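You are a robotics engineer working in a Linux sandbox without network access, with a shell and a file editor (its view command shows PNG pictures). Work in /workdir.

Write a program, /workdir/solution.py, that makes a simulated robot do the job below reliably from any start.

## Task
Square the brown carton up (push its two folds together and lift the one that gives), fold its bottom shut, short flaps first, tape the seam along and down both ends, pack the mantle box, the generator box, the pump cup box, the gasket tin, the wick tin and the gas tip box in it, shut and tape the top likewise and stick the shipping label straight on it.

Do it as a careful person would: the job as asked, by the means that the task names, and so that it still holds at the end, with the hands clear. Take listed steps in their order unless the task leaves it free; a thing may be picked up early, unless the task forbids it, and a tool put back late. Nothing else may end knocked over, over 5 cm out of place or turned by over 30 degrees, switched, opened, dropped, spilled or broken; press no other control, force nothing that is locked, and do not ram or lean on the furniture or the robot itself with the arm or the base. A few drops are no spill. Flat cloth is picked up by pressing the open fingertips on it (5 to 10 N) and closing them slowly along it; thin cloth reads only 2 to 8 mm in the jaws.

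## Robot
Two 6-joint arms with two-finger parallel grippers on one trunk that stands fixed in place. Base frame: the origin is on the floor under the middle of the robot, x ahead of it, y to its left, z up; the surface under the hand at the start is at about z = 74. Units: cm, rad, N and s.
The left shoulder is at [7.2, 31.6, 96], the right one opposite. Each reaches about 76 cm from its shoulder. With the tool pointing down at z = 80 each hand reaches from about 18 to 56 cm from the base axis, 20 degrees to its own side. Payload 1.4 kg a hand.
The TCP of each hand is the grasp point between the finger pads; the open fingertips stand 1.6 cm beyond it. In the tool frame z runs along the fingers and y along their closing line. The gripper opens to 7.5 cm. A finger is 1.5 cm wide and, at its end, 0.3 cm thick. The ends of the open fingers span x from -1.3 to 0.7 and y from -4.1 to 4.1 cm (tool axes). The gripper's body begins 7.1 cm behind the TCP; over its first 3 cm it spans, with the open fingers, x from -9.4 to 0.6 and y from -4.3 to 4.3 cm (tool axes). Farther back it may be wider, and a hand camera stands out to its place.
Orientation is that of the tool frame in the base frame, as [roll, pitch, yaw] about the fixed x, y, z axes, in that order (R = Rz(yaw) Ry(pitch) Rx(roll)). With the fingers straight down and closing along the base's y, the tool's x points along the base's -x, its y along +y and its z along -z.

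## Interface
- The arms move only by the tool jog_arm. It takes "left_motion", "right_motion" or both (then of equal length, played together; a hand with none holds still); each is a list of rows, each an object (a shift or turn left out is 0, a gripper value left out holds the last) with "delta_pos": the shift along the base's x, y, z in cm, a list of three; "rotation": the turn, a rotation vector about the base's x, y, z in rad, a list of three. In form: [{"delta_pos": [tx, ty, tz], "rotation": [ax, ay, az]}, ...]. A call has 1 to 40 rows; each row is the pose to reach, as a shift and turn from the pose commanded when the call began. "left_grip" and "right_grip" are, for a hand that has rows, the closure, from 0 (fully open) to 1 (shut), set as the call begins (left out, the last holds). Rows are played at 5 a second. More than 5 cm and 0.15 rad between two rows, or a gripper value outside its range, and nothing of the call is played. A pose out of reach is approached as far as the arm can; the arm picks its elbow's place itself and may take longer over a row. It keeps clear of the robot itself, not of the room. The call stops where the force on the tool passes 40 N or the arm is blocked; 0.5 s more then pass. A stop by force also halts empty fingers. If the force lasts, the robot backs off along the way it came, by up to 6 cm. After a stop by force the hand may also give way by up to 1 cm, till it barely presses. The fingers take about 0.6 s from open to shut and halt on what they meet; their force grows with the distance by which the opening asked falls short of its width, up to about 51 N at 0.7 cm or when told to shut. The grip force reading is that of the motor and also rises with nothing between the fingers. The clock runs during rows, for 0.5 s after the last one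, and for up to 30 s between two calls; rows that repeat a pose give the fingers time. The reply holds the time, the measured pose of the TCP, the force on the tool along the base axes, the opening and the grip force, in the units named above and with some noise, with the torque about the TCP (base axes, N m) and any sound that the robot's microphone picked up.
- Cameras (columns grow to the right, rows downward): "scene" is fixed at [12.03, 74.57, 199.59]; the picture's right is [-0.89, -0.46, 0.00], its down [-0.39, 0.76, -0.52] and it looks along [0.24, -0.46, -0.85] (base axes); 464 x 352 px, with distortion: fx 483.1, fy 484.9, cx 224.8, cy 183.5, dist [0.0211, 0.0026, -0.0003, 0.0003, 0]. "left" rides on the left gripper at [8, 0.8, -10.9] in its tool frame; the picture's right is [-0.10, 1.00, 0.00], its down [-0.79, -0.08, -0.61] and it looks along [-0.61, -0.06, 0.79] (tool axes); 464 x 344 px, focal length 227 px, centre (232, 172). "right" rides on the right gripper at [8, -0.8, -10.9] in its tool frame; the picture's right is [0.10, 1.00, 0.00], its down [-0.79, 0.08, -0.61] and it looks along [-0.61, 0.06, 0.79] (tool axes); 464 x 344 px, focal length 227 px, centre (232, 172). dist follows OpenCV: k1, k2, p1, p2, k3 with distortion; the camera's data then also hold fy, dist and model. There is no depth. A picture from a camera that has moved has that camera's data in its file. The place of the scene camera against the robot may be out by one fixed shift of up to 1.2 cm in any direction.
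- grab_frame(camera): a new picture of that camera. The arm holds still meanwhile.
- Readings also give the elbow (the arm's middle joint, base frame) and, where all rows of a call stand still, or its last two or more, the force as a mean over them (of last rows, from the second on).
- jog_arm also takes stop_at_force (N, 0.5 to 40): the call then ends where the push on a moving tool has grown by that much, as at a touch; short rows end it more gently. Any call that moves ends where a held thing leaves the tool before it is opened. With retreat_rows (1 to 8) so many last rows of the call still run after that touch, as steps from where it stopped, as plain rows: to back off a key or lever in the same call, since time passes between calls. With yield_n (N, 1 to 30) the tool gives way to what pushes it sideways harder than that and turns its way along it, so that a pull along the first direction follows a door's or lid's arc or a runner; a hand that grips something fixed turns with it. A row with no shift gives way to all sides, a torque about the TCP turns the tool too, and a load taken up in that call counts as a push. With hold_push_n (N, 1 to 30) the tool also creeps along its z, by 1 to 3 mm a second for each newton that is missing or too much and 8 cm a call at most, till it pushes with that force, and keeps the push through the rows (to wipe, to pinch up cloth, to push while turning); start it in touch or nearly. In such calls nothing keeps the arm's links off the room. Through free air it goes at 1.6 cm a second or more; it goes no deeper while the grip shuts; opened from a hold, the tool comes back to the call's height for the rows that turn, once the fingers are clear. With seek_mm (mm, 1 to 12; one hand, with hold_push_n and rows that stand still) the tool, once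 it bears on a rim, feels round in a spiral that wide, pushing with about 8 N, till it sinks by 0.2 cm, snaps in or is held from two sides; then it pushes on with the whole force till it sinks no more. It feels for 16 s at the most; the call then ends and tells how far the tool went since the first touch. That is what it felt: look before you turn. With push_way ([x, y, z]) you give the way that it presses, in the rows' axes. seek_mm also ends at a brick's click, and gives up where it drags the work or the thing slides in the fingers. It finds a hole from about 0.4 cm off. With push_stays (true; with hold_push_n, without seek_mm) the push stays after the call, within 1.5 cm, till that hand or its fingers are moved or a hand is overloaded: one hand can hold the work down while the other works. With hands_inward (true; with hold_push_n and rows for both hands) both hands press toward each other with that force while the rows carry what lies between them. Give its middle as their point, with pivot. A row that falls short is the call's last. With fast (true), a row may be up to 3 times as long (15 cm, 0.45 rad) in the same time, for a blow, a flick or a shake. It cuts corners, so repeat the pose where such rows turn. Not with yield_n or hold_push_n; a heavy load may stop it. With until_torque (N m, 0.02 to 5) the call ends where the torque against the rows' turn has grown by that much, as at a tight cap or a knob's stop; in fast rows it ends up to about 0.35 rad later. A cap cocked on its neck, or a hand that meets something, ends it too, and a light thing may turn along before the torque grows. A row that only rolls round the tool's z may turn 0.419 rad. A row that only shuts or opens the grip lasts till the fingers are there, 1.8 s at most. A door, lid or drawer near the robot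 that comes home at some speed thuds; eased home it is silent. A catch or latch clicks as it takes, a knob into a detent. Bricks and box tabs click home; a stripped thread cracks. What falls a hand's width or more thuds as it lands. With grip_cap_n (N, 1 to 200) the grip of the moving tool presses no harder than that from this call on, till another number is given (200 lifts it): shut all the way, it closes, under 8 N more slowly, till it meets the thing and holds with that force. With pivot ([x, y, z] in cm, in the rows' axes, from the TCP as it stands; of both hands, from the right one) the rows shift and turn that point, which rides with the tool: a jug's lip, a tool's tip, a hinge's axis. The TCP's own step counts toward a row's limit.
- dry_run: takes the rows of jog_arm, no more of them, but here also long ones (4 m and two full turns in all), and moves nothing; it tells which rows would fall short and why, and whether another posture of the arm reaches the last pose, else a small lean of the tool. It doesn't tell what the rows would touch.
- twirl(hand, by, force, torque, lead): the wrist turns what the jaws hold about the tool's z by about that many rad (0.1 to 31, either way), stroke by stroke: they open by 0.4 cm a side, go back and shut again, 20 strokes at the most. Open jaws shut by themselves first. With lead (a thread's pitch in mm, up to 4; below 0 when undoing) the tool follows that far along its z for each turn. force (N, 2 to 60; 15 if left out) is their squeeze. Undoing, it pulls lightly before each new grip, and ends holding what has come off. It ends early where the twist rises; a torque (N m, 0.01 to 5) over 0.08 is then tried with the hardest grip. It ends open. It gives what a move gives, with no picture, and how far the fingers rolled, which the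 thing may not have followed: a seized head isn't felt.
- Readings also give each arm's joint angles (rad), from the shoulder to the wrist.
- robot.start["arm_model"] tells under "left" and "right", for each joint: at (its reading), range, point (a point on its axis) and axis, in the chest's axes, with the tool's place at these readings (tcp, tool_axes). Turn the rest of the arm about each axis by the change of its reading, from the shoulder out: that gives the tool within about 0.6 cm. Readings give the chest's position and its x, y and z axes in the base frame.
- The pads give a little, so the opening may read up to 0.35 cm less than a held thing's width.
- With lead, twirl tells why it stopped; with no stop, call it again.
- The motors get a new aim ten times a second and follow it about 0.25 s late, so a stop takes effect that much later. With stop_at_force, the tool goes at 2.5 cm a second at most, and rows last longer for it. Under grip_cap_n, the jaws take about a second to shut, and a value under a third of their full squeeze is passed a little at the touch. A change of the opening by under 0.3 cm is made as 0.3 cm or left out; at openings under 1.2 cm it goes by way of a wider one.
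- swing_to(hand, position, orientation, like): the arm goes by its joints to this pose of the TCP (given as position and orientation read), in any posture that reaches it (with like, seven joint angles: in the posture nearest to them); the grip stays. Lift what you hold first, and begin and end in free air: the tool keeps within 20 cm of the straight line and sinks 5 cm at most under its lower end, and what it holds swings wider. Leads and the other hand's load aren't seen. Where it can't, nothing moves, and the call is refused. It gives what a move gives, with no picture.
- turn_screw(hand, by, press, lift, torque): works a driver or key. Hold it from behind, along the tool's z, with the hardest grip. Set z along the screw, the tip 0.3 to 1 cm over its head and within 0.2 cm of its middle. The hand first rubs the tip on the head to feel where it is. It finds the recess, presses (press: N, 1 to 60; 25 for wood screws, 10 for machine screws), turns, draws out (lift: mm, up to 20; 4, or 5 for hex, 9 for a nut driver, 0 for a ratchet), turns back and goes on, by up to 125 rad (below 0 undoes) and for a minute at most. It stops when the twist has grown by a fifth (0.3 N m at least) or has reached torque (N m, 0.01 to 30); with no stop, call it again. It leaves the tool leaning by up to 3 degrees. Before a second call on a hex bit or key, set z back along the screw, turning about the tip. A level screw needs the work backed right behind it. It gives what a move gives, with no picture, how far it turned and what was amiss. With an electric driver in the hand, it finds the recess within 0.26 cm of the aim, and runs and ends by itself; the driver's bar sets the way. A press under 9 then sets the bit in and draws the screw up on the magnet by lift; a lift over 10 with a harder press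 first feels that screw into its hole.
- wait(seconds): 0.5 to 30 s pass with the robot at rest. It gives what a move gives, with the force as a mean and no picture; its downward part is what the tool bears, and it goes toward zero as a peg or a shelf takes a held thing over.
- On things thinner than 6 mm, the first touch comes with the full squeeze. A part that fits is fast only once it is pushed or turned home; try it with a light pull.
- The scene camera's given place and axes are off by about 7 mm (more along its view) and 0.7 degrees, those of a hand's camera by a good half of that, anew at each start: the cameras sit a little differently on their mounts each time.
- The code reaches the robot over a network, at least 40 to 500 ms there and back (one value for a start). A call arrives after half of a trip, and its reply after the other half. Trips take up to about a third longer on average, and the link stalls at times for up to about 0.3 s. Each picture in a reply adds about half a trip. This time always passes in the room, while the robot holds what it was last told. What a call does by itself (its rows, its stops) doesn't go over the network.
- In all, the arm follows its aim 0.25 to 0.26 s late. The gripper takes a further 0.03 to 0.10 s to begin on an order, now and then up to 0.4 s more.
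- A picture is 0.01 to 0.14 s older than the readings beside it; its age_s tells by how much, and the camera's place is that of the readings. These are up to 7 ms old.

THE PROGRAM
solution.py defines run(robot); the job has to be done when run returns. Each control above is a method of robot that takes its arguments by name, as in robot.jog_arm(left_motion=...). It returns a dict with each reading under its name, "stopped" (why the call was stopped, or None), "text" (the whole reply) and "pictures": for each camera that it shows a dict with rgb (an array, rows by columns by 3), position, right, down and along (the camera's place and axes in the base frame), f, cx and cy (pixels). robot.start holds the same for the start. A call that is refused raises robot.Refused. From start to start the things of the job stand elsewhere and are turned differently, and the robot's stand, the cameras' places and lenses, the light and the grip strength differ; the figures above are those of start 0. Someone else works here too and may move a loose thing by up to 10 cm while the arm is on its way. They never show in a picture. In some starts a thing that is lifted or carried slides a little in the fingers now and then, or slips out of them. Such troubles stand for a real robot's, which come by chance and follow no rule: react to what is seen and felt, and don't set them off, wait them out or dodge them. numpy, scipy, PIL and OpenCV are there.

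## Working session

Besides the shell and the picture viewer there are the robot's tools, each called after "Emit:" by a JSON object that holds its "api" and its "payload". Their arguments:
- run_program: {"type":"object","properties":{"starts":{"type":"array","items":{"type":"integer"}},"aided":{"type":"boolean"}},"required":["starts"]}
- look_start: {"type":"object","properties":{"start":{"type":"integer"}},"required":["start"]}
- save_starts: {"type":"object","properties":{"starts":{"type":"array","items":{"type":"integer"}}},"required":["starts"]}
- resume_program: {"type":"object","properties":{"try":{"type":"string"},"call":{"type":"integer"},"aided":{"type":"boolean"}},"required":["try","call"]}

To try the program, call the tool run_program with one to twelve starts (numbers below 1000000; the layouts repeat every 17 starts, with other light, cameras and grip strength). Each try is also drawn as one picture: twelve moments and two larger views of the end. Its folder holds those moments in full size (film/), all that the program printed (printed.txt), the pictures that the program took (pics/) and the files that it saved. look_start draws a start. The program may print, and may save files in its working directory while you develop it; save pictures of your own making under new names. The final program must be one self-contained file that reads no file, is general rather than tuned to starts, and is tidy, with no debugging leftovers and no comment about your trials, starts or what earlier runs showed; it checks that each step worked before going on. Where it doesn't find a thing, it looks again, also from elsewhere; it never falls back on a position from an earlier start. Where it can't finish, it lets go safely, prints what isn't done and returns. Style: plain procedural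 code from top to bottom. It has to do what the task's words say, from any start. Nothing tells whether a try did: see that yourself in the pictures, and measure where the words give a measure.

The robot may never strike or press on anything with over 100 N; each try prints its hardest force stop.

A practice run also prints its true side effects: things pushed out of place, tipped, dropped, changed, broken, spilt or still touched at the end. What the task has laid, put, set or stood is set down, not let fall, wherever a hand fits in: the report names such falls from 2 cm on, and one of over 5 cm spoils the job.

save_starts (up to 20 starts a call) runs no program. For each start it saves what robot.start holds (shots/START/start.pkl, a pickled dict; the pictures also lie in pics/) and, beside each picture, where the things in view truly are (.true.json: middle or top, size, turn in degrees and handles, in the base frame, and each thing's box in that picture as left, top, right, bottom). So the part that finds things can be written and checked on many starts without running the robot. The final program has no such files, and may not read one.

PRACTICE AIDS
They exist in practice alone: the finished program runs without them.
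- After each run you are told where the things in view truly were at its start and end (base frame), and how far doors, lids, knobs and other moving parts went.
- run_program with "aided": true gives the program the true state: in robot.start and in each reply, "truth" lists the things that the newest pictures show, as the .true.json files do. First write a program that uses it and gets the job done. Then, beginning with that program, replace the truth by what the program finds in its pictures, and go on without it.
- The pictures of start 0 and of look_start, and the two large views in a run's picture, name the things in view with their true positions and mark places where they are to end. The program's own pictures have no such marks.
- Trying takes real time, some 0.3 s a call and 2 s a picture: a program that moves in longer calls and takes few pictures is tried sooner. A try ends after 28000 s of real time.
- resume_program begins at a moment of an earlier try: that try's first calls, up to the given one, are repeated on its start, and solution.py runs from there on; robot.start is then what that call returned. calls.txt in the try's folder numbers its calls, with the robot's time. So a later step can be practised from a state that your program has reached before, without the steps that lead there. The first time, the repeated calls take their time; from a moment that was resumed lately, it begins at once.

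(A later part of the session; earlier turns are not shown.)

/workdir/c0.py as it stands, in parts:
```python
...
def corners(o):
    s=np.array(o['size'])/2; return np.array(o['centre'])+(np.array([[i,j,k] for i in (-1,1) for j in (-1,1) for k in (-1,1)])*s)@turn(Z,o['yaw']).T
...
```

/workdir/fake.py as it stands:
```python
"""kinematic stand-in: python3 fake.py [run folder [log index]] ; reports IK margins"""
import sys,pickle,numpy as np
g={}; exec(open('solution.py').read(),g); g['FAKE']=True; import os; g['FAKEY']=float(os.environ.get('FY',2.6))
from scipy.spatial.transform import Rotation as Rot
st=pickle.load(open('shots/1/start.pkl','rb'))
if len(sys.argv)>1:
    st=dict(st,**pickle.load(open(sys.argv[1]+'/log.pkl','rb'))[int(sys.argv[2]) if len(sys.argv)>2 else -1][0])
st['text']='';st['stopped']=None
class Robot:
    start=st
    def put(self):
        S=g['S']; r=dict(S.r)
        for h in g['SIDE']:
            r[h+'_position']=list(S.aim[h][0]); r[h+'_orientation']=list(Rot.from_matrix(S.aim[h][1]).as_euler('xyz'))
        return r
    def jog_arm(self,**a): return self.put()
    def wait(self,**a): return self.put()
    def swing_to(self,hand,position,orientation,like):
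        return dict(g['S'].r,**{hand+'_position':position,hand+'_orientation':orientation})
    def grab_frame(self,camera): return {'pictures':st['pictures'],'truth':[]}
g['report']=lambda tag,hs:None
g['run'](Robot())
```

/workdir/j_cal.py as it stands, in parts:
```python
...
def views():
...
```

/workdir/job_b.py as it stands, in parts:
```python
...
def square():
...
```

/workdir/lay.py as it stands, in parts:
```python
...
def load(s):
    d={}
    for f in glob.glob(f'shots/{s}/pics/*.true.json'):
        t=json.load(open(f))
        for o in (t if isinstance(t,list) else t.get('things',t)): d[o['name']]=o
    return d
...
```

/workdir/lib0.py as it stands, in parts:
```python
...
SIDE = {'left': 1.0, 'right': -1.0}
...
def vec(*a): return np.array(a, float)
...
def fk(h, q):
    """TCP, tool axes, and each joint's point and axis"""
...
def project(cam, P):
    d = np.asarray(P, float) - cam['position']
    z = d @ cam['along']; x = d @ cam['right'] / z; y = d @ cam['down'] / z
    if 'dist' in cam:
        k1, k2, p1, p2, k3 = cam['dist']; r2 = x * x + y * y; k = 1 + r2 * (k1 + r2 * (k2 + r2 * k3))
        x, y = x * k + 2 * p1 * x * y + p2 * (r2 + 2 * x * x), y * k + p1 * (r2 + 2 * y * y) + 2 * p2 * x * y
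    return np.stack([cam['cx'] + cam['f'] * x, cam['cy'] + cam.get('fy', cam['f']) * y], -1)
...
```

Emit:
{"api": "run_program", "payload": {"starts": [1,8,29], "aided": true}}

```text
start 1: the program ran to its end; ended at 154 s after 92 calls; force stops 0; side effects: none; picture: runs/111_start1/film.png
truly, at the start (base frame, cm): brown carton middle [51.4, 10.1, 74.2], turned -88.0 degrees; mantle box middle [43.4, 39.2, 76.7], turned 67.0 degrees; brown carton inside top [46.9, 9.9, 81.8], turned -88.0 degrees; generator box middle [63.7, 32.1, 76.4], turned 68.0 degrees; pump cup box middle [47.1, 49.1, 76.6], turned 72.0 degrees; gasket tin middle [53.0, 35.1, 76.4], turned 67.0 degrees; wick tin middle [56.9, 45.4, 76.8], turned 72.0 degrees; gas tip box middle [67.6, 42.4, 76.5], turned 72.0 degrees; shipping label middle [54.4, -39.9, 82.7], turned -89.0 degrees; brown carton back bottom flap middle [43.0, -5.2, 75.1], turned to 0.0 degrees (shut 90.0, open 0.0); brown carton front bottom flap middle [42.5, 9.8, 74.2], turned to 0.0 degrees (shut 90.0, open 0.0); brown carton left bottom flap middle [42.8, 13.3, 74.8], turned to 0.0 degrees (shut 90.0, open 0.0); brown carton back wall middle [51.9, -4.9, 75.1], turned to 178.0 degrees (shut 90.0, open 0.0); brown carton left wall middle [51.3, 13.6, 74.8], turned to 2.0 degrees (shut 90.0, open 0.0); brown carton back top flap middle [60.7, -4.7, 75.1], turned to 0.0 degrees (shut 90.0, open 0.0); red tape gun middle [53.5, -24.4, 78.1], turned 1.0 degrees
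truly, at the end (base frame, cm): mantle box middle [43.4, 39.2, 76.7], turned 67.0 degrees; brown carton inside top [46.9, 9.9, 81.8], turned -88.0 degrees; generator box middle [63.7, 32.1, 76.4], turned 68.0 degrees; pump cup box middle [47.1, 49.1, 76.6], turned 72.0 degrees; gasket tin middle [53.0, 35.1, 76.4], turned 67.0 degrees; wick tin middle [56.9, 45.4, 76.8], turned 72.0 degrees; gas tip box middle [67.6, 42.4, 76.5], turned 72.0 degrees; shipping label middle [54.4, -39.9, 82.7], turned -89.0 degrees; label feeder middle [57.0, -39.9, 78.9], turned -89.0 degrees; packing tool board middle [54.8, -31.4, 74.6], turned -89.0 degrees; brown carton left bottom flap middle [42.8, 13.3, 74.8], turned to 0.0 degrees (shut 90.0, open 0.0); red tape gun middle [53.5, -24.4, 78.1], turned 1.0 degrees; order board middle [55.4, 40.0, 74.6], turned 69.0 degrees; brown carton front bottom flap middle [42.5, 9.8, 74.2], turned to 0.0 degrees (shut 90.0, open 0.0); brown carton right bottom flap middle [43.5, -8.7, 74.4], turned to -0.0 degrees (shut 90.0, open 0.0); brown carton left wall middle [51.3, 13.6, 74.8], turned to 2.0 degrees (shut 90.0, open 0.0)
truly, parts that move: brown carton back bottom flap turns from 90 (shut) to 0 (open) degrees: 0 at the start, 0 to 0 on the way, 0 at the end; brown carton front bottom flap turns from 90 (shut) to 0 (open) degrees: 0 at the start, 0 to 0 on the way, 0 at the end; brown carton left bottom flap turns from 90 (shut) to 0 (open) degrees: 0 at the start, 0 to 0 on the way, 0 at the end; brown carton back wall turns from 90 (shut) to 0 (open) degrees: 178 at the start, 178 to 178 on the way, 178 at the end; brown carton left wall turns from 90 (shut) to 0 (open) degrees: 2 at the start, 2 to 2 on the way, 2 at the end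; brown carton back top flap turns from 90 (shut) to 0 (open) degrees: 0 at the start, 0 to 0 on the way, 0 at the end; brown carton left top flap turns from 90 (shut) to 0 (open) degrees: 0 at the start, 0 to 0 on the way, 0 at the end; brown carton front top flap turns from 90 (shut) to 0 (open) degrees: 0 at the start, 0 to 0 on the way, 0 at the end
-- views 0

start 8: the program ran to its end; ended at 157 s after 92 calls; force stops 0; side effects: none; picture: runs/111_start8/film.png
truly, at the start (base frame, cm): brown carton middle [37.0, 4.8, 74.2], turned -90.0 degrees; mantle box middle [28.3, 40.1, 76.7], turned 70.0 degrees; brown carton inside top [32.5, 4.8, 81.8], turned -90.0 degrees; generator box middle [48.8, 33.7, 76.4], turned 70.0 degrees; pump cup box middle [31.6, 50.0, 76.6], turned 74.0 degrees; gasket tin middle [38.1, 36.3, 76.4], turned 69.0 degrees; wick tin middle [41.6, 46.7, 76.8], turned 74.0 degrees; gas tip box middle [52.3, 44.2, 76.5], turned 74.0 degrees; shipping label middle [41.0, -46.5, 82.7], turned -90.0 degrees; brown carton front bottom flap middle [28.1, 4.8, 74.2], turned to 0.0 degrees (shut 90.0, open 0.0); brown carton left bottom flap middle [28.5, 8.3, 74.8], turned to 0.0 degrees (shut 90.0, open 0.0); brown carton back bottom flap middle [28.1, -10.2, 75.1], turned to 0.0 degrees (shut 90.0, open 0.0); brown carton left wall middle [37.0, 8.3, 74.8], turned to 2.0 degrees (shut 90.0, open 0.0); brown carton back wall middle [37.0, -10.2, 75.1], turned to 178.0 degrees (shut 90.0, open 0.0); brown carton front top flap middle [45.9, 4.8, 74.2], turned to 0.0 degrees (shut 90.0, open 0.0); brown carton left top flap middle [45.5, 8.3, 74.8], turned to 0.0 degrees (shut 90.0, open 0.0)
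truly, at the end (base frame, cm): brown carton middle [37.0, 4.8, 74.2], turned -90.0 degrees; mantle box middle [28.3, 40.1, 76.7], turned 70.0 degrees; brown carton inside top [32.5, 4.8, 81.8], turned -90.0 degrees; generator box middle [48.8, 33.7, 76.4], turned 70.0 degrees; pump cup box middle [31.6, 50.0, 76.6], turned 74.0 degrees; wick tin middle [41.6, 46.7, 76.8], turned 74.0 degrees; gas tip box middle [52.3, 44.2, 76.5], turned 74.0 degrees; shipping label middle [41.0, -46.5, 82.7], turned -90.0 degrees; red tape gun middle [40.4, -31.0, 78.1], turned 0.0 degrees; label feeder middle [43.6, -46.5, 78.9], turned -90.0 degrees; packing tool board middle [41.5, -38.0, 74.6], turned -90.0 degrees; order board middle [40.3, 41.3, 74.6], turned 72.0 degrees; brown carton right bottom flap middle [28.5, -13.7, 74.4], turned to -0.0 degrees (shut 90.0, open 0.0); brown carton right wall middle [37.0, -13.7, 74.4], turned to 2.0 degrees (shut 90.0, open 0.0); brown carton back bottom flap middle [28.1, -10.2, 75.1], turned to 0.0 degrees (shut 90.0, open 0.0); brown carton back wall middle [37.0, -10.2, 75.1], turned to 178.0 degrees (shut 90.0, open 0.0)
truly, parts that move: brown carton front bottom flap turns from 90 (shut) to 0 (open) degrees: 0 at the start, 0 to 0 on the way, 0 at the end; brown carton left bottom flap turns from 90 (shut) to 0 (open) degrees: 0 at the start, 0 to 0 on the way, 0 at the end; brown carton back bottom flap turns from 90 (shut) to 0 (open) degrees: 0 at the start, 0 to 0 on the way, 0 at the end; brown carton left wall turns from 90 (shut) to 0 (open) degrees: 2 at the start, 2 to 2 on the way, 2 at the end; brown carton back wall turns from 90 (shut) to 0 (open) degrees: 178 at the start, 178 to 178 on the way, 178 at the end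; brown carton front top flap turns from 90 (shut) to 0 (open) degrees: 0 at the start, 0 to 0 on the way, 0 at the end; brown carton left top flap turns from 90 (shut) to 0 (open) degrees: 0 at the start, 0 to 0 on the way, 0 at the end; brown carton back top flap turns from 90 (shut) to 0 (open) degrees: 0 at the start, 0 to 0 on the way, 0 at the end
-- views 0

start 29: the program ran to its end; ended at 135 s after 92 calls; force stops 0; side effects: none; picture: runs/111_start29/film.png
truly, at the start (base frame, cm): brown carton middle [48.1, 15.7, 74.2], turned -61.0 degrees; mantle box middle [52.2, 62.1, 76.7], turned -33.0 degrees; brown carton inside top [44.3, 13.5, 81.8], turned -61.0 degrees; generator box middle [41.5, 43.4, 76.4], turned -33.0 degrees; pump cup box middle [61.2, 56.7, 76.6], turned -29.0 degrees; gasket tin middle [46.3, 53.3, 76.4], turned -33.0 degrees; wick tin middle [55.8, 47.7, 76.8], turned -29.0 degrees; gas tip box middle [51.0, 37.7, 76.5], turned -28.0 degrees; shipping label middle [50.8, -36.5, 82.7], turned -86.0 degrees; brown carton front bottom flap middle [40.4, 11.3, 74.2], turned to 0.0 degrees (shut 90.0, open 0.0); brown carton left bottom flap middle [39.0, 14.6, 74.8], turned to 0.0 degrees (shut 90.0, open 0.0); brown carton back bottom flap middle [47.7, -1.8, 75.1], turned to 0.0 degrees (shut 90.0, open 0.0); brown carton left wall middle [46.4, 18.7, 74.8], turned to 2.0 degrees (shut 90.0, open 0.0); brown carton back wall middle [55.5, 2.6, 75.1], turned to 178.0 degrees (shut 90.0, open 0.0); red tape gun middle [49.1, -21.1, 78.1], turned 4.0 degrees; brown carton left top flap middle [53.8, 22.9, 74.8], turned to 0.0 degrees (shut 90.0, open 0.0)
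truly, at the end (base frame, cm): mantle box middle [52.2, 62.1, 76.7], turned -33.0 degrees; brown carton inside top [44.3, 13.5, 81.8], turned -61.0 degrees; pump cup box middle [61.2, 56.7, 76.6], turned -29.0 degrees; gasket tin middle [46.3, 53.3, 76.4], turned -33.0 degrees; wick tin middle [55.8, 47.7, 76.8], turned -29.0 degrees; gas tip box middle [51.0, 37.7, 76.5], turned -28.0 degrees; shipping label middle [50.8, -36.5, 82.7], turned -86.0 degrees; label feeder middle [53.4, -36.3, 78.9], turned -86.0 degrees; brown carton left bottom flap middle [39.0, 14.6, 74.8], turned to 0.0 degrees (shut 90.0, open 0.0); packing tool board middle [50.7, -28.0, 74.6], turned -86.0 degrees; brown carton left wall middle [46.4, 18.7, 74.8], turned to 2.0 degrees (shut 90.0, open 0.0); red tape gun middle [49.1, -21.1, 78.1], turned 4.0 degrees; order board middle [50.8, 50.1, 74.6], turned -31.0 degrees; brown carton front bottom flap middle [40.4, 11.3, 74.2], turned to 0.0 degrees (shut 90.0, open 0.0); brown carton left top flap middle [53.8, 22.9, 74.8], turned to 0.0 degrees (shut 90.0, open 0.0); brown carton front top flap middle [55.9, 20.0, 74.2], turned to 0.0 degrees (shut 90.0, open 0.0)
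truly, parts that move: brown carton front bottom flap turns from 90 (shut) to 0 (open) degrees: 0 at the start, 0 to 0 on the way, 0 at the end; brown carton left bottom flap turns from 90 (shut) to 0 (open) degrees: 0 at the start, 0 to 0 on the way, 0 at the end; brown carton back bottom flap turns from 90 (shut) to 0 (open) degrees: 0 at the start, 0 to 0 on the way, 0 at the end; brown carton left wall turns from 90 (shut) to 0 (open) degrees: 2 at the start, 2 to 2 on the way, 2 at the end; brown carton back wall turns from 90 (shut) to 0 (open) degrees: 178 at the start, 178 to 178 on the way, 178 at the end; brown carton left top flap turns from 90 (shut) to 0 (open) degrees: 0 at the start, 0 to 0 on the way, 0 at the end; brown carton front top flap turns from 90 (shut) to 0 (open) degrees: 0 at the start, 0 to 0 on the way, 0 at the end; brown carton right bottom flap turns from 90 (shut) to 0 (open) degrees: -0 at the start, -0 to -0 on the way, -0 at the end
-- views 0
```

```bash
cd /workdir; python3 - <<'E'
import pickle,cv2,numpy as np
D=pickle.load(open('runs/111_start8/views.pkl','rb'))
t=[cv2.resize(d['cam']['rgb'][:,:,::-1],None,fx=.6,fy=.6,interpolation=cv2.INTER_AREA) for d in D[:44:2][:20]]
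cv2.imwrite('v/m.png',np.vstack([np.hstack(t[i:i+5]) for i in range(0,20,5)]))
print(D[0]['r'],{k:v for k,v in D[0]['cam'].items() if k!='rgb'})
E
```

```text
{'left_position': [29.51, 15.79, 106.01], 'left_orientation': [-3.004, 0.332, -3.135], 'left_contact_force': [1.0, -0.1, -1.1], 'left_mean force': [1.4, 0.55, -0.77], 'left_wrist_torque': [-0.02, 0.08, -0.05], 'left_gripper_width': 7.5, 'left_gripper_force': 0.0, 'left_joint angles': [0.49, -0.124, 0.0, 1.623, 1.286, 1.604, 0.468], 'left_elbow': [4.9, 30.59, 122.2], "left joints allow a turn about the tool's z of": [2.793, -1.571], 'chest position': [0.0, 0.0, 95.99], 'chest axes': [[1.0, 0.0, 0.0], [0.0, 1.0, 0.0], [0.0, 0.0, 1.0]]} {'position': array([ 18.43,  18.1 , 113.53]), 'right': array([ 0.1308,  0.9865, -0.0982]), 'down': array([0.5428, 0.0117, 0.8398]), 'along': array([ 0.8296, -0.1631, -0.534 ]), 'f': 227.2, 'cx': 232.0, 'cy': 172.0, 'age_s': 0.027}
```

View /workdir/v/m.png

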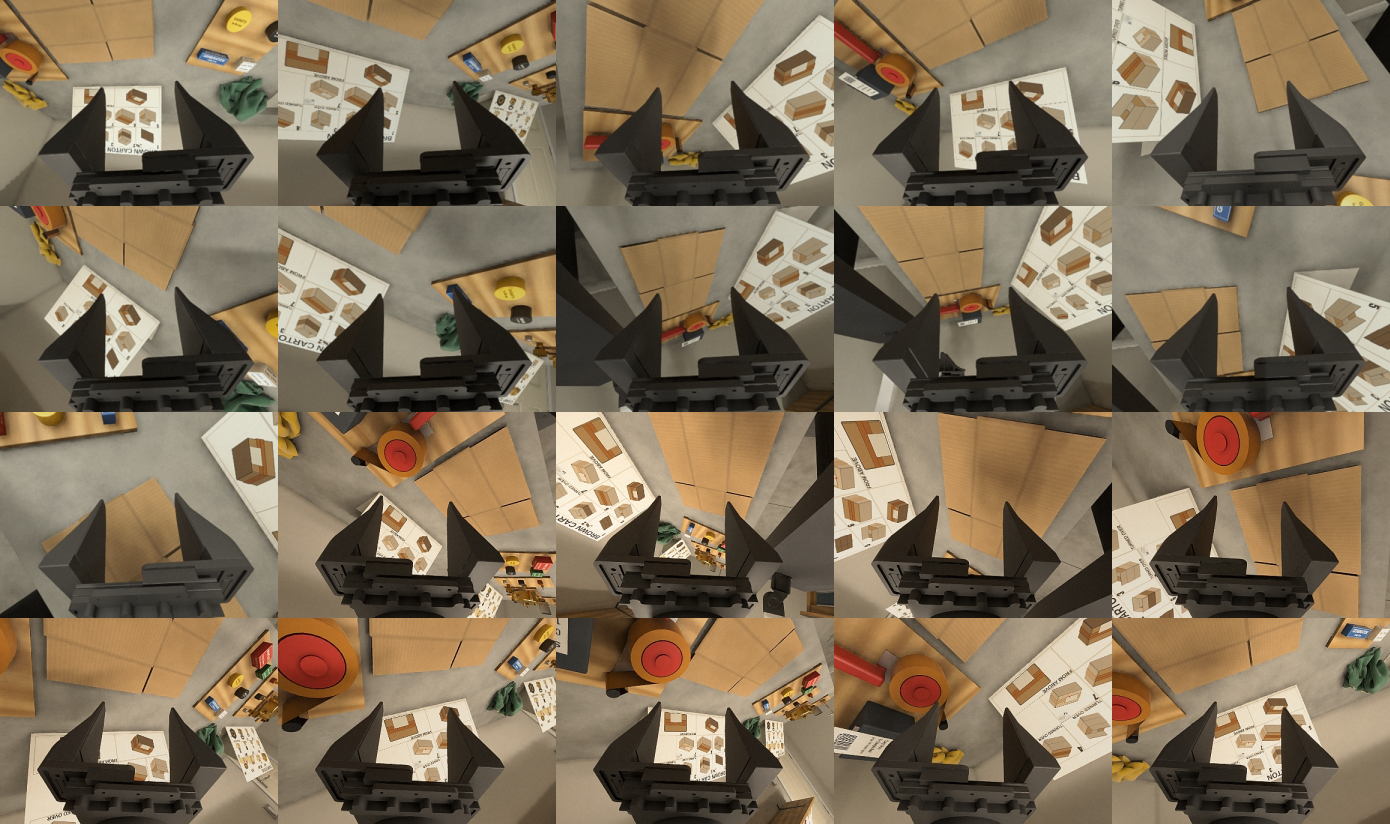

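```bash
cd /workdir; cat > c1.py <<'E'
exec(open('lib0.py').read())
import sys,time
from scipy.optimize import least_squares
def feats(cam):
    g=cv2.cvtColor(cam['rgb'],cv2.COLOR_RGB2GRAY)
    k,d=cv2.SIFT_create(0,3,.015).detectAndCompute(g,None)
    u=np.array([p.pt for p in k])-.25; d=np.sqrt(d/d.sum(1,keepdims=True))
    b=cv2.erode(cv2.medianBlur(g,5),np.ones((5,5))); iu=u.round().astype(int)
    hand=(iu[:,1]>135)&(cv2.medianBlur(g,11)[iu[:,1],iu[:,0]]<80)|(iu[:,1]>270)
    return u[~hand],d[~hand].astype(np.float32)
def rays(cam,u): 
    r=np.c_[(u-[cam['cx']-.5,cam['cy']-.5])/cam['f'],np.ones(len(u))]; return r/np.linalg.norm(r,axis=1,keepdims=True)
def load(run):
    D=[d for d in pickle.load(open(run+'/views.pkl','rb')) if d['h']!='scene']
    for d in D:
        c=d['cam']=dict((k,np.array(v) if isinstance(v,list) else v) for k,v in d['cam'].items()); d['q']=np.delete(d['r'][d['h']+'_joint angles'],2); d['u'],d['d']=feats(c); d['ray']=rays(c,d['u']); d['M']=np.array([c['right'],c['down'],c['along']]).T
    M=[]
    for i,a in enumerate(D):
        for j,b in enumerate(D[:i]):
            s=a['d']@b['d'].T; k=s.argmax(1); best=s.max(1); s2=np.partition(s,-2,1)[:,-2]
            ok=((1-best)<.6*(1-s2))&(s.argmax(0)[k]==np.arange(len(k)))
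            ra,rb=a['ray'][ok]@a['M'].T,b['ray'][k[ok]]@b['M'].T; t=b['cam']['position']-a['cam']['position']
            n=np.cross(ra,rb); e=np.abs(n@t)/np.sqrt((np.cross(t,ra)**2).sum(1)+(np.cross(t,rb)**2).sum(1))
            front=(np.cross(t,rb)*n).sum(1)>0
            for x in np.nonzero(ok)[0][(e<.12)&front]: M.append((i,x,j,k[x]))
    return D,np.array(M)
if __name__=='__main__':
  for s in (1,8,29):
    t=time.time(); D,M=load('runs/111_start%d'%s); print(s,np.mean([len(d['u']) for d in D]),len(M),time.time()-t, np.bincount(np.r_[M[:,0],M[:,2]]))
    pickle.dump((D,M),open('v/m%d.pkl'%s,'wb'))
E
python3 c1.py
```

```text
1 546.6590909090909 23062 4.350383520126343 [1043 1471 1411 1231 1569  805 1143  983  949  855  826  874  771 1490  766  341  805  293  150  489 1462 1054 1094  785 1440  720  813 1218  486 1084  883
  922 1425 1472 1367  965 1183 1748 1233 1692 1936  648  966 1263]
8 394.72727272727275 15307 4.509684324264526 [1049  988 1111  955  760  431  859  628  612 1431  966 1405  863  867 1259  871 1287  357  209  109  372  616  471  306  796  535  504  565  196  726  529
  409  633  651  631  742  669  800  626  518  854  392  402  654]
29 474.6818181818182 19334 4.025842905044556 [ 504  590  602  456  680  401  620  483  578  386  440  515  471  786  535  179  479  148  204  395  708  574 1438  774 1727 1237 1433 1117  532 1612 1365
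 1180 1589 1471 1380  805 1107 1438 1326 1625 1670  668  935 1505]
```

```bash
cd /workdir; cat > c2.py <<'E'
exec(open('lib0.py').read())
import sys,time
from scipy.optimize import least_squares
def torque(h,q):
    p,R,P,A=fk(h,q); c=np.array([(P[1]+P[2])/2,(P[2]+P[3])/2,(P[3]+P[4])/2,P[4],p+R@vec(-3.5,0,-10)]); m=vec(1.47,.98,.47,.4,.75)
    return np.array([A[j]@(np.cross(c[max(j-1,0):]-P[j],-Z)*m[max(j-1,0):,None]).sum(0) for j in range(6)])*.098
def prep(D):
    for d in D:
        p,R,P,A=fk(d['h'],d['q']); d['P'],d['A'],d['p'],d['R']=P,A,p,R; d['tau']=torque(d['h'],d['q'])
def campose(d,dq,m):
    p,R=fk(d['h'],d['q']+dq)[:2]; Q=R@d['R'].T
    return p+Q@(d['cam']['position']-d['p'])+R@m[:3], Q@d['M']@Rot.from_rotvec(m[3:]).as_matrix()
def epi(D,M,poses,ra,rb):
    C=np.array([p[0] for p in poses]); R=np.array([p[1] for p in poses])
    a=np.einsum('nij,nj->ni',R[M[:,0]],ra); b=np.einsum('nij,nj->ni',R[M[:,2]],rb); t=C[M[:,2]]-C[M[:,0]]
    return 227*(np.cross(a,b)*t).sum(1)/np.sqrt((np.cross(t,a)**2).sum(1)+(np.cross(t,b)**2).sum(1))
def gn(f,x,sig,scales):
    for c in scales:
        r=f(x); J=np.array([(f(x+1e-4*sig*e)-r)/1e-4 for e in np.eye(len(x))]).T; w=.1/(1+(r/c)**2)**2/max(c/1.5,.5)**2
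        x=x-sig*np.linalg.solve(J.T@(J*w[:,None])+np.eye(len(x)),J.T@(w*r)+x/sig)
    return x,f(x)
if __name__=='__main__':
  for s in (1,8,29):
    D,M=pickle.load(open('v/m%d.pkl'%s,'rb')); prep(D); ra=np.array([D[i]['ray'][k] for i,k in M[:,:2]]); rb=np.array([D[i]['ray'][k] for i,k in M[:,2:]])
    for mode in (0,1,2):
        def poses(x):
            x=x.reshape(2,-1); return [campose(d,y[:6]+y[12:18]*d['tau']+y[18:24]*np.tanh(d['tau']/.03),y[6:12]) for d in D for y in [x[int(d['h']=='right')]]]
        sig=np.tile(np.r_[[.03]*6,[.3]*3,[.006]*3,np.array([.01,.01,.01,.03,.03,.03])*(mode>0)+1e-7,[.01*(mode>1)+1e-7]*6],2)
        x,r=gn(lambda x:epi(D,M,poses(x),ra,rb),np.zeros(48),sig,(20,10,6,4,3,2,1.5,1,1))
        print(s,mode,'median %.2f'%np.median(abs(r)),'in1 %.2f'%(abs(r)<1).mean())
        for y in x.reshape(2,-1): print('   off',np.degrees(y[:6]),'mount',y[6:9],np.degrees(y[9:12]),*(['flex',np.degrees(y[12:18])] if mode else []),*(['play',np.degrees(y[18:])] if mode>1 else []))
E
python3 c2.py
```

```text
1 0 median 0.52 in1 0.72
   off [ 0.3   0.85 -0.07 -3.37 -2.59 -1.63] mount [-0.07 -0.09  0.05] [-0.18  0.38  0.37]
   off [-1.67  0.51  0.44 -0.6  -0.61  0.66] mount [ 0.12  0.3  -0.  ] [-0.03  0.31  0.18]
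1 1 median 0.41 in1 0.75
   off [ 0.42 -0.35 -0.06 -3.19 -2.64 -1.54] mount [-0.23 -0.04  0.48] [0.11 0.31 0.3 ] flex [ 0.    0.08  0.1   0.7   2.46 -1.02]
   off [-1.76 -0.58  1.36 -0.66 -0.65  0.59] mount [-0.07  0.29  0.34] [0.12 0.32 0.19] flex [0.   0.06 0.01 0.35 1.5  1.96]
1 2 median 0.40 in1 0.75
   off [ 0.48 -0.3  -0.03 -3.25 -2.61 -1.53] mount [-0.26 -0.05  0.47] [0.1  0.32 0.33] flex [0.   0.07 0.1  0.5  1.5  0.45] play [ 0.   -0.03 -0.    0.09  0.19 -0.09]
   off [-1.8  -0.52  1.24 -0.53 -0.67  0.63] mount [-0.06  0.28  0.29] [0.11 0.32 0.2 ] flex [ 0.    0.06 -0.02  0.37  1.01  0.43] play [ 0.   -0.06  0.14 -0.02  0.1   0.11]
8 0 median 0.48 in1 0.73
   off [ 0.1   0.33  0.2   0.56 -0.22 -0.27] mount [-0.17 -0.14 -0.02] [-0.34  0.02  0.06]
   off [-0.02  0.24  0.21  1.27  1.04  0.87] mount [ 0.41  0.02 -0.85] [0.1  0.07 0.1 ]
8 1 median 0.40 in1 0.75
   off [ 0.17 -0.23  0.59  0.54 -0.31 -0.21] mount [-0.28 -0.12  0.19] [-0.1  -0.03  0.03] flex [ 0.    0.06 -0.03  0.68  1.65 -2.17]
   off [-0.04 -0.81  0.83  1.31  0.98  0.86] mount [ 0.25  0.04 -0.45] [0.29 0.06 0.09] flex [0.   0.06 0.   0.49 1.64 1.02]
8 2 median 0.39 in1 0.75
   off [ 0.25 -0.25  0.56  0.51 -0.28 -0.22] mount [-0.31 -0.13  0.21] [-0.09 -0.02  0.04] flex [ 0.    0.05 -0.03  0.6   1.11 -0.33] play [ 0.   -0.03  0.06  0.07  0.11 -0.12]
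   off [-0.06 -0.69  0.7   1.41  0.96  0.94] mount [ 0.23  0.04 -0.52] [0.31 0.06 0.09] flex [ 0.    0.06 -0.    0.44  1.18  0.02] play [ 0.   -0.08  0.08 -0.02  0.09  0.12]
29 0 median 0.53 in1 0.70
   off [-1.86  0.97  0.51  1.86 -0.33 -2.22] mount [ 0.43  0.09 -0.5 ] [0.19 0.32 0.35]
   off [ 1.45  1.05  0.05 -2.65 -0.88  0.13] mount [-0.02  0.29  0.27] [ 0.15 -0.54 -0.47]
29 1 median 0.45 in1 0.72
   off [-1.74  0.08  0.5   2.15 -0.38 -2.21] mount [ 0.37  0.16 -0.17] [0.41 0.23 0.23] flex [ 0.    0.07  0.02  0.81  2.25 -1.33]
   off [ 1.31  0.09  0.81 -2.46 -0.92  0.01] mount [-0.19  0.27  0.52] [ 0.27 -0.53 -0.46] flex [ 0.    0.05 -0.02  0.24  1.19  2.88]
29 2 median 0.44 in1 0.72
   off [-1.72  0.    0.75  1.93 -0.34 -2.23] mount [ 0.35  0.15 -0.24] [0.41 0.25 0.24] flex [ 0.    0.06 -0.    0.63  1.27  0.12] play [ 0.    0.    0.08  0.1   0.19 -0.17]
   off [ 1.3   0.15  0.71 -2.26 -0.94  0.06] mount [-0.2   0.27  0.47] [ 0.27 -0.52 -0.46] flex [ 0.    0.05 -0.05  0.25  0.73  0.43] play [ 0.    0.02  0.08 -0.05  0.09  0.17]
```

```bash
cd /workdir
cat > c3.py <<'E'
from c2 import *
from c0 import corners
FLEX=np.radians([.06,.06,.06,.6,.9,.6])
def solve(D,M,its=(20,10,6,4,3,2,1.5,1,1)):
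    ra=np.array([D[i]['ray'][k] for i,k in M[:,:2]]); rb=np.array([D[i]['ray'][k] for i,k in M[:,2:]])
    sig=np.tile(np.r_[np.radians([1.2,.6,.8,2,1.5,1.5]),[.25]*3,[.005]*3],2)
    return gn(lambda x:epi(D,M,poses(D,x),ra,rb),np.zeros(24),sig,its)
def poses(D,x):
    x=x.reshape(2,-1); return [campose(d,y[:6]+FLEX*d['tau'],y[6:12]) for d in D for y in [x[int(d['h']=='right')]]]
def check(D,x):
    out={}
    for d,(p,Mx) in zip(D,poses(D,x)):
        c=dict(d['cam'],position=p,right=Mx[:,0],down=Mx[:,1],along=Mx[:,2])
        for o in d['truth']:
            if o['name'] in ('mantle box','generator box','pump cup box','gas tip box','shipping label') and 'box' in o:
                P=corners(o); b=np.array(o['box'],float)
                if ((P-p)@c['along']).min()<2: continue
                u=project(c,P); e=np.r_[u.min(0),u.max(0)]-b
                if abs(e[2:]-e[:2]).max()<2.5 and b.min()>1 and b[2]<462 and b[3]<342: out.setdefault(d['h'],[]).append((e[:2]+e[2:])/2)
    for h,e in out.items(): print('   ',h,len(e),'mean',np.mean(e,0),'rms',np.sqrt(np.mean(np.square(e),0)))
if __name__=='__main__':
  for s in (1,8,29):
    D,M=pickle.load(open('v/m%d.pkl'%s,'rb')); prep(D); x,r=solve(D,M); print(s,np.degrees(x[:6]),np.degrees(x[12:18]),np.median(abs(r))); check(D,x)
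    rng=np.random.default_rng(0)
    for n in (6,9,12):
        E=[]
        for k in range(4):
            sub=np.r_[rng.choice(22,n,False),22+rng.choice(22,n,False)]; y,r=solve(D,M[np.isin(M[:,0],sub)&np.isin(M[:,2],sub)])
            E.append(max(np.linalg.norm(fk(d['h'],d['q']+x[k:k+6])[0]-fk(d['h'],d['q']+y[k:k+6])[0]) for d in D for k in [12*(d['h']=='right')]))
        print('  n',n,np.array(E))
E
python3 c3.py
```

```text
1 [ 0.35 -0.12  0.01 -3.51 -2.56 -1.64] [-1.64 -0.58  0.43 -0.54 -0.54  0.58] 0.4846977776680511
  n 6 [0.32 0.28 0.38 0.3 ]
  n 9 [0.25 0.33 0.36 0.25]
  n 12 [0.34 0.31 0.44 0.26]
8 [ 0.08 -0.49  0.08  0.48 -0.21 -0.4 ] [-0.   -0.97  0.35  1.18  1.07  0.83] 0.4526355331431213
  n 6 [0.35 0.36 0.38 0.48]
  n 9 [0.58 0.47 0.17 0.23]
  n 12 [0.14 0.25 0.34 0.28]
29 [-1.76  0.08  0.53  1.75 -0.31 -2.22] [ 1.44 -0.07  0.22 -2.71 -0.82  0.02] 0.5359323436126315
  n 6 [0.75 1.15 0.43 1.07]
  n 9 [0.56 0.29 0.44 0.23]
  n 12 [0.38 0.35 0.34 0.39]
```

```bash
cd /workdir; cat > c4.py <<'E'
from c3 import *
D,M=pickle.load(open('v/m8.pkl','rb')); prep(D); x,r=solve(D,M)
n=0
for d,(p,Mx) in zip(D,poses(D,x)):
    c=dict(d['cam'],position=p,right=Mx[:,0],down=Mx[:,1],along=Mx[:,2])
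    print([(o['name'][:5],o.get('box')) for o in d['truth'] if 'carton' not in o['name']][:4]); n+=1
    if n>2: break
print(D[0]['truth'][0])
E
python3 c4.py; ls runs/111_start8/pics | head
```

```text
[('mantl', None), ('gener', None), ('pump ', None), ('gaske', None)]
[('mantl', None), ('gener', None), ('pump ', None), ('gaske', None)]
[('mantl', None), ('gener', None), ('pump ', None), ('gaske', None)]
{'name': 'mantle box', 'centre': [28.3, 40.1, 76.7], 'size': [7.0, 5.0, 3.0], 'yaw': 70.0, 'tilt': 0, 'foot_top_z': [75.2, 78.2]}
000_left.json
000_left.png
000_right.json
000_right.png
000_scene.json
000_scene.png
004_left.json
004_left.png
006_left.json
006_left.png
```

```bash
cd /workdir; cat > c4.py <<'E'
from c3 import *
for s in (1,8,29):
    D,M=pickle.load(open('v/m%d.pkl'%s,'rb')); prep(D); x0,r=solve(D,M); M=M[abs(r)<3][::2]
    ua=np.array([D[i]['u'][k] for i,k in M[:,:2]]); ub=np.array([D[i]['u'][k] for i,k in M[:,2:]])
    H=np.array([int(d['h']=='right') for d in D]); F=np.array([d['cam']['f'] for d in D])
    def ray(u,i,y):
        y=y[H[i]]; v=(u-[231.5,171.5]-y[:,:2])/(F[i]*(1+y[:,2]))[:,None]; v=v*(1+y[:,3]*(v*v).sum(1))[:,None]; r=np.c_[v,np.ones(len(v))]; return r/np.linalg.norm(r,axis=1,keepdims=True)
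    for mode in (0,1,2):
        def f(x):
            x=x.reshape(2,-1); P=[campose(d,y[:6]+(FLEX+y[12:18])*d['tau']+y[22:28]*np.tanh(d['tau']/.03),y[6:12]) for d in D for y in [x[int(d['h']=='right')]]]
            return epi(D,M,P,ray(ua,M[:,0],x[:,18:22]),ray(ub,M[:,2],x[:,18:22]))
        sig=np.tile(np.r_[[.03]*6,[.3]*3,[.006]*3,np.array([.003,.003,.003,.02,.02,.02]),np.array([2,2,.01,.03])*(mode>0)+1e-7,[.01*(mode>1)+1e-7]*6],2)
        x,r=gn(f,np.c_[x0.reshape(2,-1),np.zeros((2,16))].ravel(),sig,(2,1.5,1,1,1,1))
        print(s,mode,'median %.3f'%np.median(abs(r)))
        for y in x.reshape(2,-1): print('   off',np.degrees(y[:6]),'mount',y[6:9],'flex',np.degrees(y[13:18]+FLEX[1:]),'lens',y[18:22]*[1,1,100,100],'play',np.degrees(y[23:]))
E
python3 c4.py
```

```text
1 0 median 0.337
   off [ 0.42 -0.25 -0.06 -3.19 -2.64 -1.55] mount [-0.2  -0.02  0.41] flex [0.07 0.08 0.66 2.3  0.03] lens [-0. -0.  0. -0.] play [-0. -0.  0.  0. -0.]
   off [-1.76 -0.63  1.34 -0.7  -0.65  0.59] mount [-0.05  0.27  0.29] flex [0.06 0.02 0.34 1.4  1.42] lens [ 0.  0.  0. -0.] play [-0.  0. -0.  0.  0.]
1 1 median 0.334
   off [ 0.42 -0.19 -0.06 -3.18 -2.64 -1.63] mount [-0.1  -0.1   0.25] flex [0.07 0.08 0.65 2.36 0.25] lens [-1.14 -0.    0.41 -0.01] play [-0. -0.  0.  0. -0.]
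   off [-1.76 -0.62  1.37 -0.67 -0.65  0.59] mount [-0.03  0.3   0.15] flex [0.07 0.01 0.34 1.34 1.4 ] lens [ 0.25  0.75  0.17 -0.26] play [-0.  0. -0.  0.  0.]
1 2 median 0.318
   off [ 0.46 -0.27  0.05 -3.24 -2.61 -1.58] mount [-0.16 -0.07  0.25] flex [0.07 0.07 0.55 1.55 0.72] lens [-0.64  0.29  0.35 -0.13] play [-0.03  0.01  0.07  0.18 -0.08]
   off [-1.76 -0.54  1.24 -0.49 -0.67  0.64] mount [0.02 0.3  0.08] flex [ 0.07 -0.02  0.37  0.9   0.7 ] lens [ 0.34  0.55  0.35 -0.2 ] play [-0.06  0.14 -0.03  0.11  0.13]
8 0 median 0.320
   off [ 0.19 -0.18  0.47  0.61 -0.31 -0.21] mount [-0.29 -0.11  0.18] flex [ 0.05 -0.02  0.6   1.6  -0.37] lens [-0. -0.  0.  0.] play [-0.  0.  0.  0. -0.]
   off [-0.03 -0.88  0.71  1.36  0.98  0.87] mount [ 0.25  0.04 -0.41] flex [0.06 0.02 0.46 1.6  0.8 ] lens [ 0.  0. -0.  0.] play [-0.  0. -0.  0.  0.]
8 1 median 0.313
   off [ 0.17 -0.25  0.47  0.63 -0.29 -0.28] mount [-0.17 -0.11  0.01] flex [ 0.06 -0.02  0.63  1.59 -0.17] lens [-0.23  0.04  0.6   0.15] play [-0.  0.  0.  0. -0.]
   off [-0.02 -0.71  0.71  1.27  0.98  0.89] mount [ 0.15  0.08 -0.24] flex [0.05 0.03 0.36 1.53 0.6 ] lens [ 0.19 -0.2  -0.71  0.09] play [-0.  0. -0.  0. -0.]
8 2 median 0.304
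   off [ 0.24 -0.27  0.51  0.54 -0.27 -0.29] mount [-0.21 -0.13  0.05] flex [ 0.06 -0.03  0.6   1.13  0.52] lens [-0.22  0.22  0.48  0.02] play [-0.03  0.06  0.07  0.1  -0.13]
   off [-0.04 -0.65  0.64  1.32  0.97  0.94] mount [ 0.16  0.07 -0.25] flex [0.05 0.02 0.38 1.21 0.61] lens [ 0.15 -0.22 -0.67  0.16] play [-0.07  0.07 -0.    0.09 -0.  ]
29 0 median 0.354
   off [-1.71 -0.01  0.41  2.2  -0.37 -2.22] mount [ 0.36  0.16 -0.18] flex [ 0.07  0.04  0.71  2.1  -0.01] lens [-0.  0. -0.  0.] play [-0.  0.  0.  0. -0.]
   off [ 1.33 -0.06  0.81 -2.44 -0.92  0.03] mount [-0.19  0.25  0.51] flex [ 0.06 -0.01  0.22  1.1   1.75] lens [ 0.  0.  0. -0.] play [-0.  0. -0.  0.  0.]
29 1 median 0.352
   off [-1.71  0.07  0.41  2.22 -0.39 -2.24] mount [ 0.33  0.11 -0.12] flex [ 0.06  0.03  0.7   2.21 -0.04] lens [-0.76  0.28 -0.06  0.37] play [ 0.  0.  0.  0. -0.]
   off [ 1.35 -0.11  0.89 -2.42 -0.9  -0.01] mount [-0.15  0.31  0.31] flex [ 0.06 -0.02  0.2   0.99  1.73] lens [ 0.7   0.81  0.24 -0.34] play [-0.  0. -0.  0.  0.]
29 2 median 0.330
   off [-1.72 -0.1   0.76  1.94 -0.35 -2.24] mount [ 0.25  0.1  -0.12] flex [0.07 0.01 0.63 1.4  0.58] lens [-0.55  0.54 -0.29  0.23] play [-0.01  0.08  0.08  0.18 -0.25]
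   off [ 1.36 -0.02  0.73 -2.1  -0.93  0.06] mount [-0.09  0.28  0.14] flex [ 0.06 -0.05  0.24  0.58  0.7 ] lens [ 0.54  0.71  0.63 -0.33] play [-0.    0.08 -0.06  0.11  0.2 ]
```

```bash
cd /workdir; cat > c5.py <<'E'
from c2 import *
T=[]
for s in (1,8,29):
    D,M=pickle.load(open('v/m%d.pkl'%s,'rb')); prep(D)
    for h in SIDE:
        V=[d for d in D if d['h']==h]; g=np.percentile([d['cam']['rgb'].max(2) for d in V],80,axis=0).astype(np.uint8)
        d=V[0]; print(s,h,d['cam']['f'],d['R'].T@(d['cam']['position']-d['p']),(d['R'].T@d['M']).T.ravel().round(3))
        T.append(cv2.resize(g[120:230,130:340],None,fx=2.2,fy=2.2,interpolation=cv2.INTER_CUBIC))
cv2.imwrite('v/m.png',np.vstack([np.hstack(T[0::2]),np.hstack(T[1::2])]))
E
python3 c5.py
```

```text
1 left 227.2 [  7.92   0.74 -10.87] [-0.1   0.99  0.   -0.79 -0.07 -0.61 -0.61 -0.06  0.79]
1 right 227.2 [  8.02  -0.78 -10.93] [ 0.1   0.99 -0.   -0.79  0.08 -0.61 -0.61  0.06  0.79]
8 left 227.2 [  8.05   0.87 -10.98] [-0.1   0.99  0.   -0.79 -0.08 -0.61 -0.61 -0.06  0.79]
8 right 227.2 [  8.    -0.8  -10.95] [ 0.1   0.99  0.   -0.79  0.08 -0.61 -0.61  0.06  0.79]
29 left 227.2 [  7.9    0.87 -10.91] [-0.1   0.99 -0.   -0.79 -0.08 -0.61 -0.61 -0.06  0.79]
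29 right 227.2 [  8.05  -0.77 -10.95] [ 0.1   0.99 -0.   -0.79  0.08 -0.61 -0.61  0.06  0.79]
```

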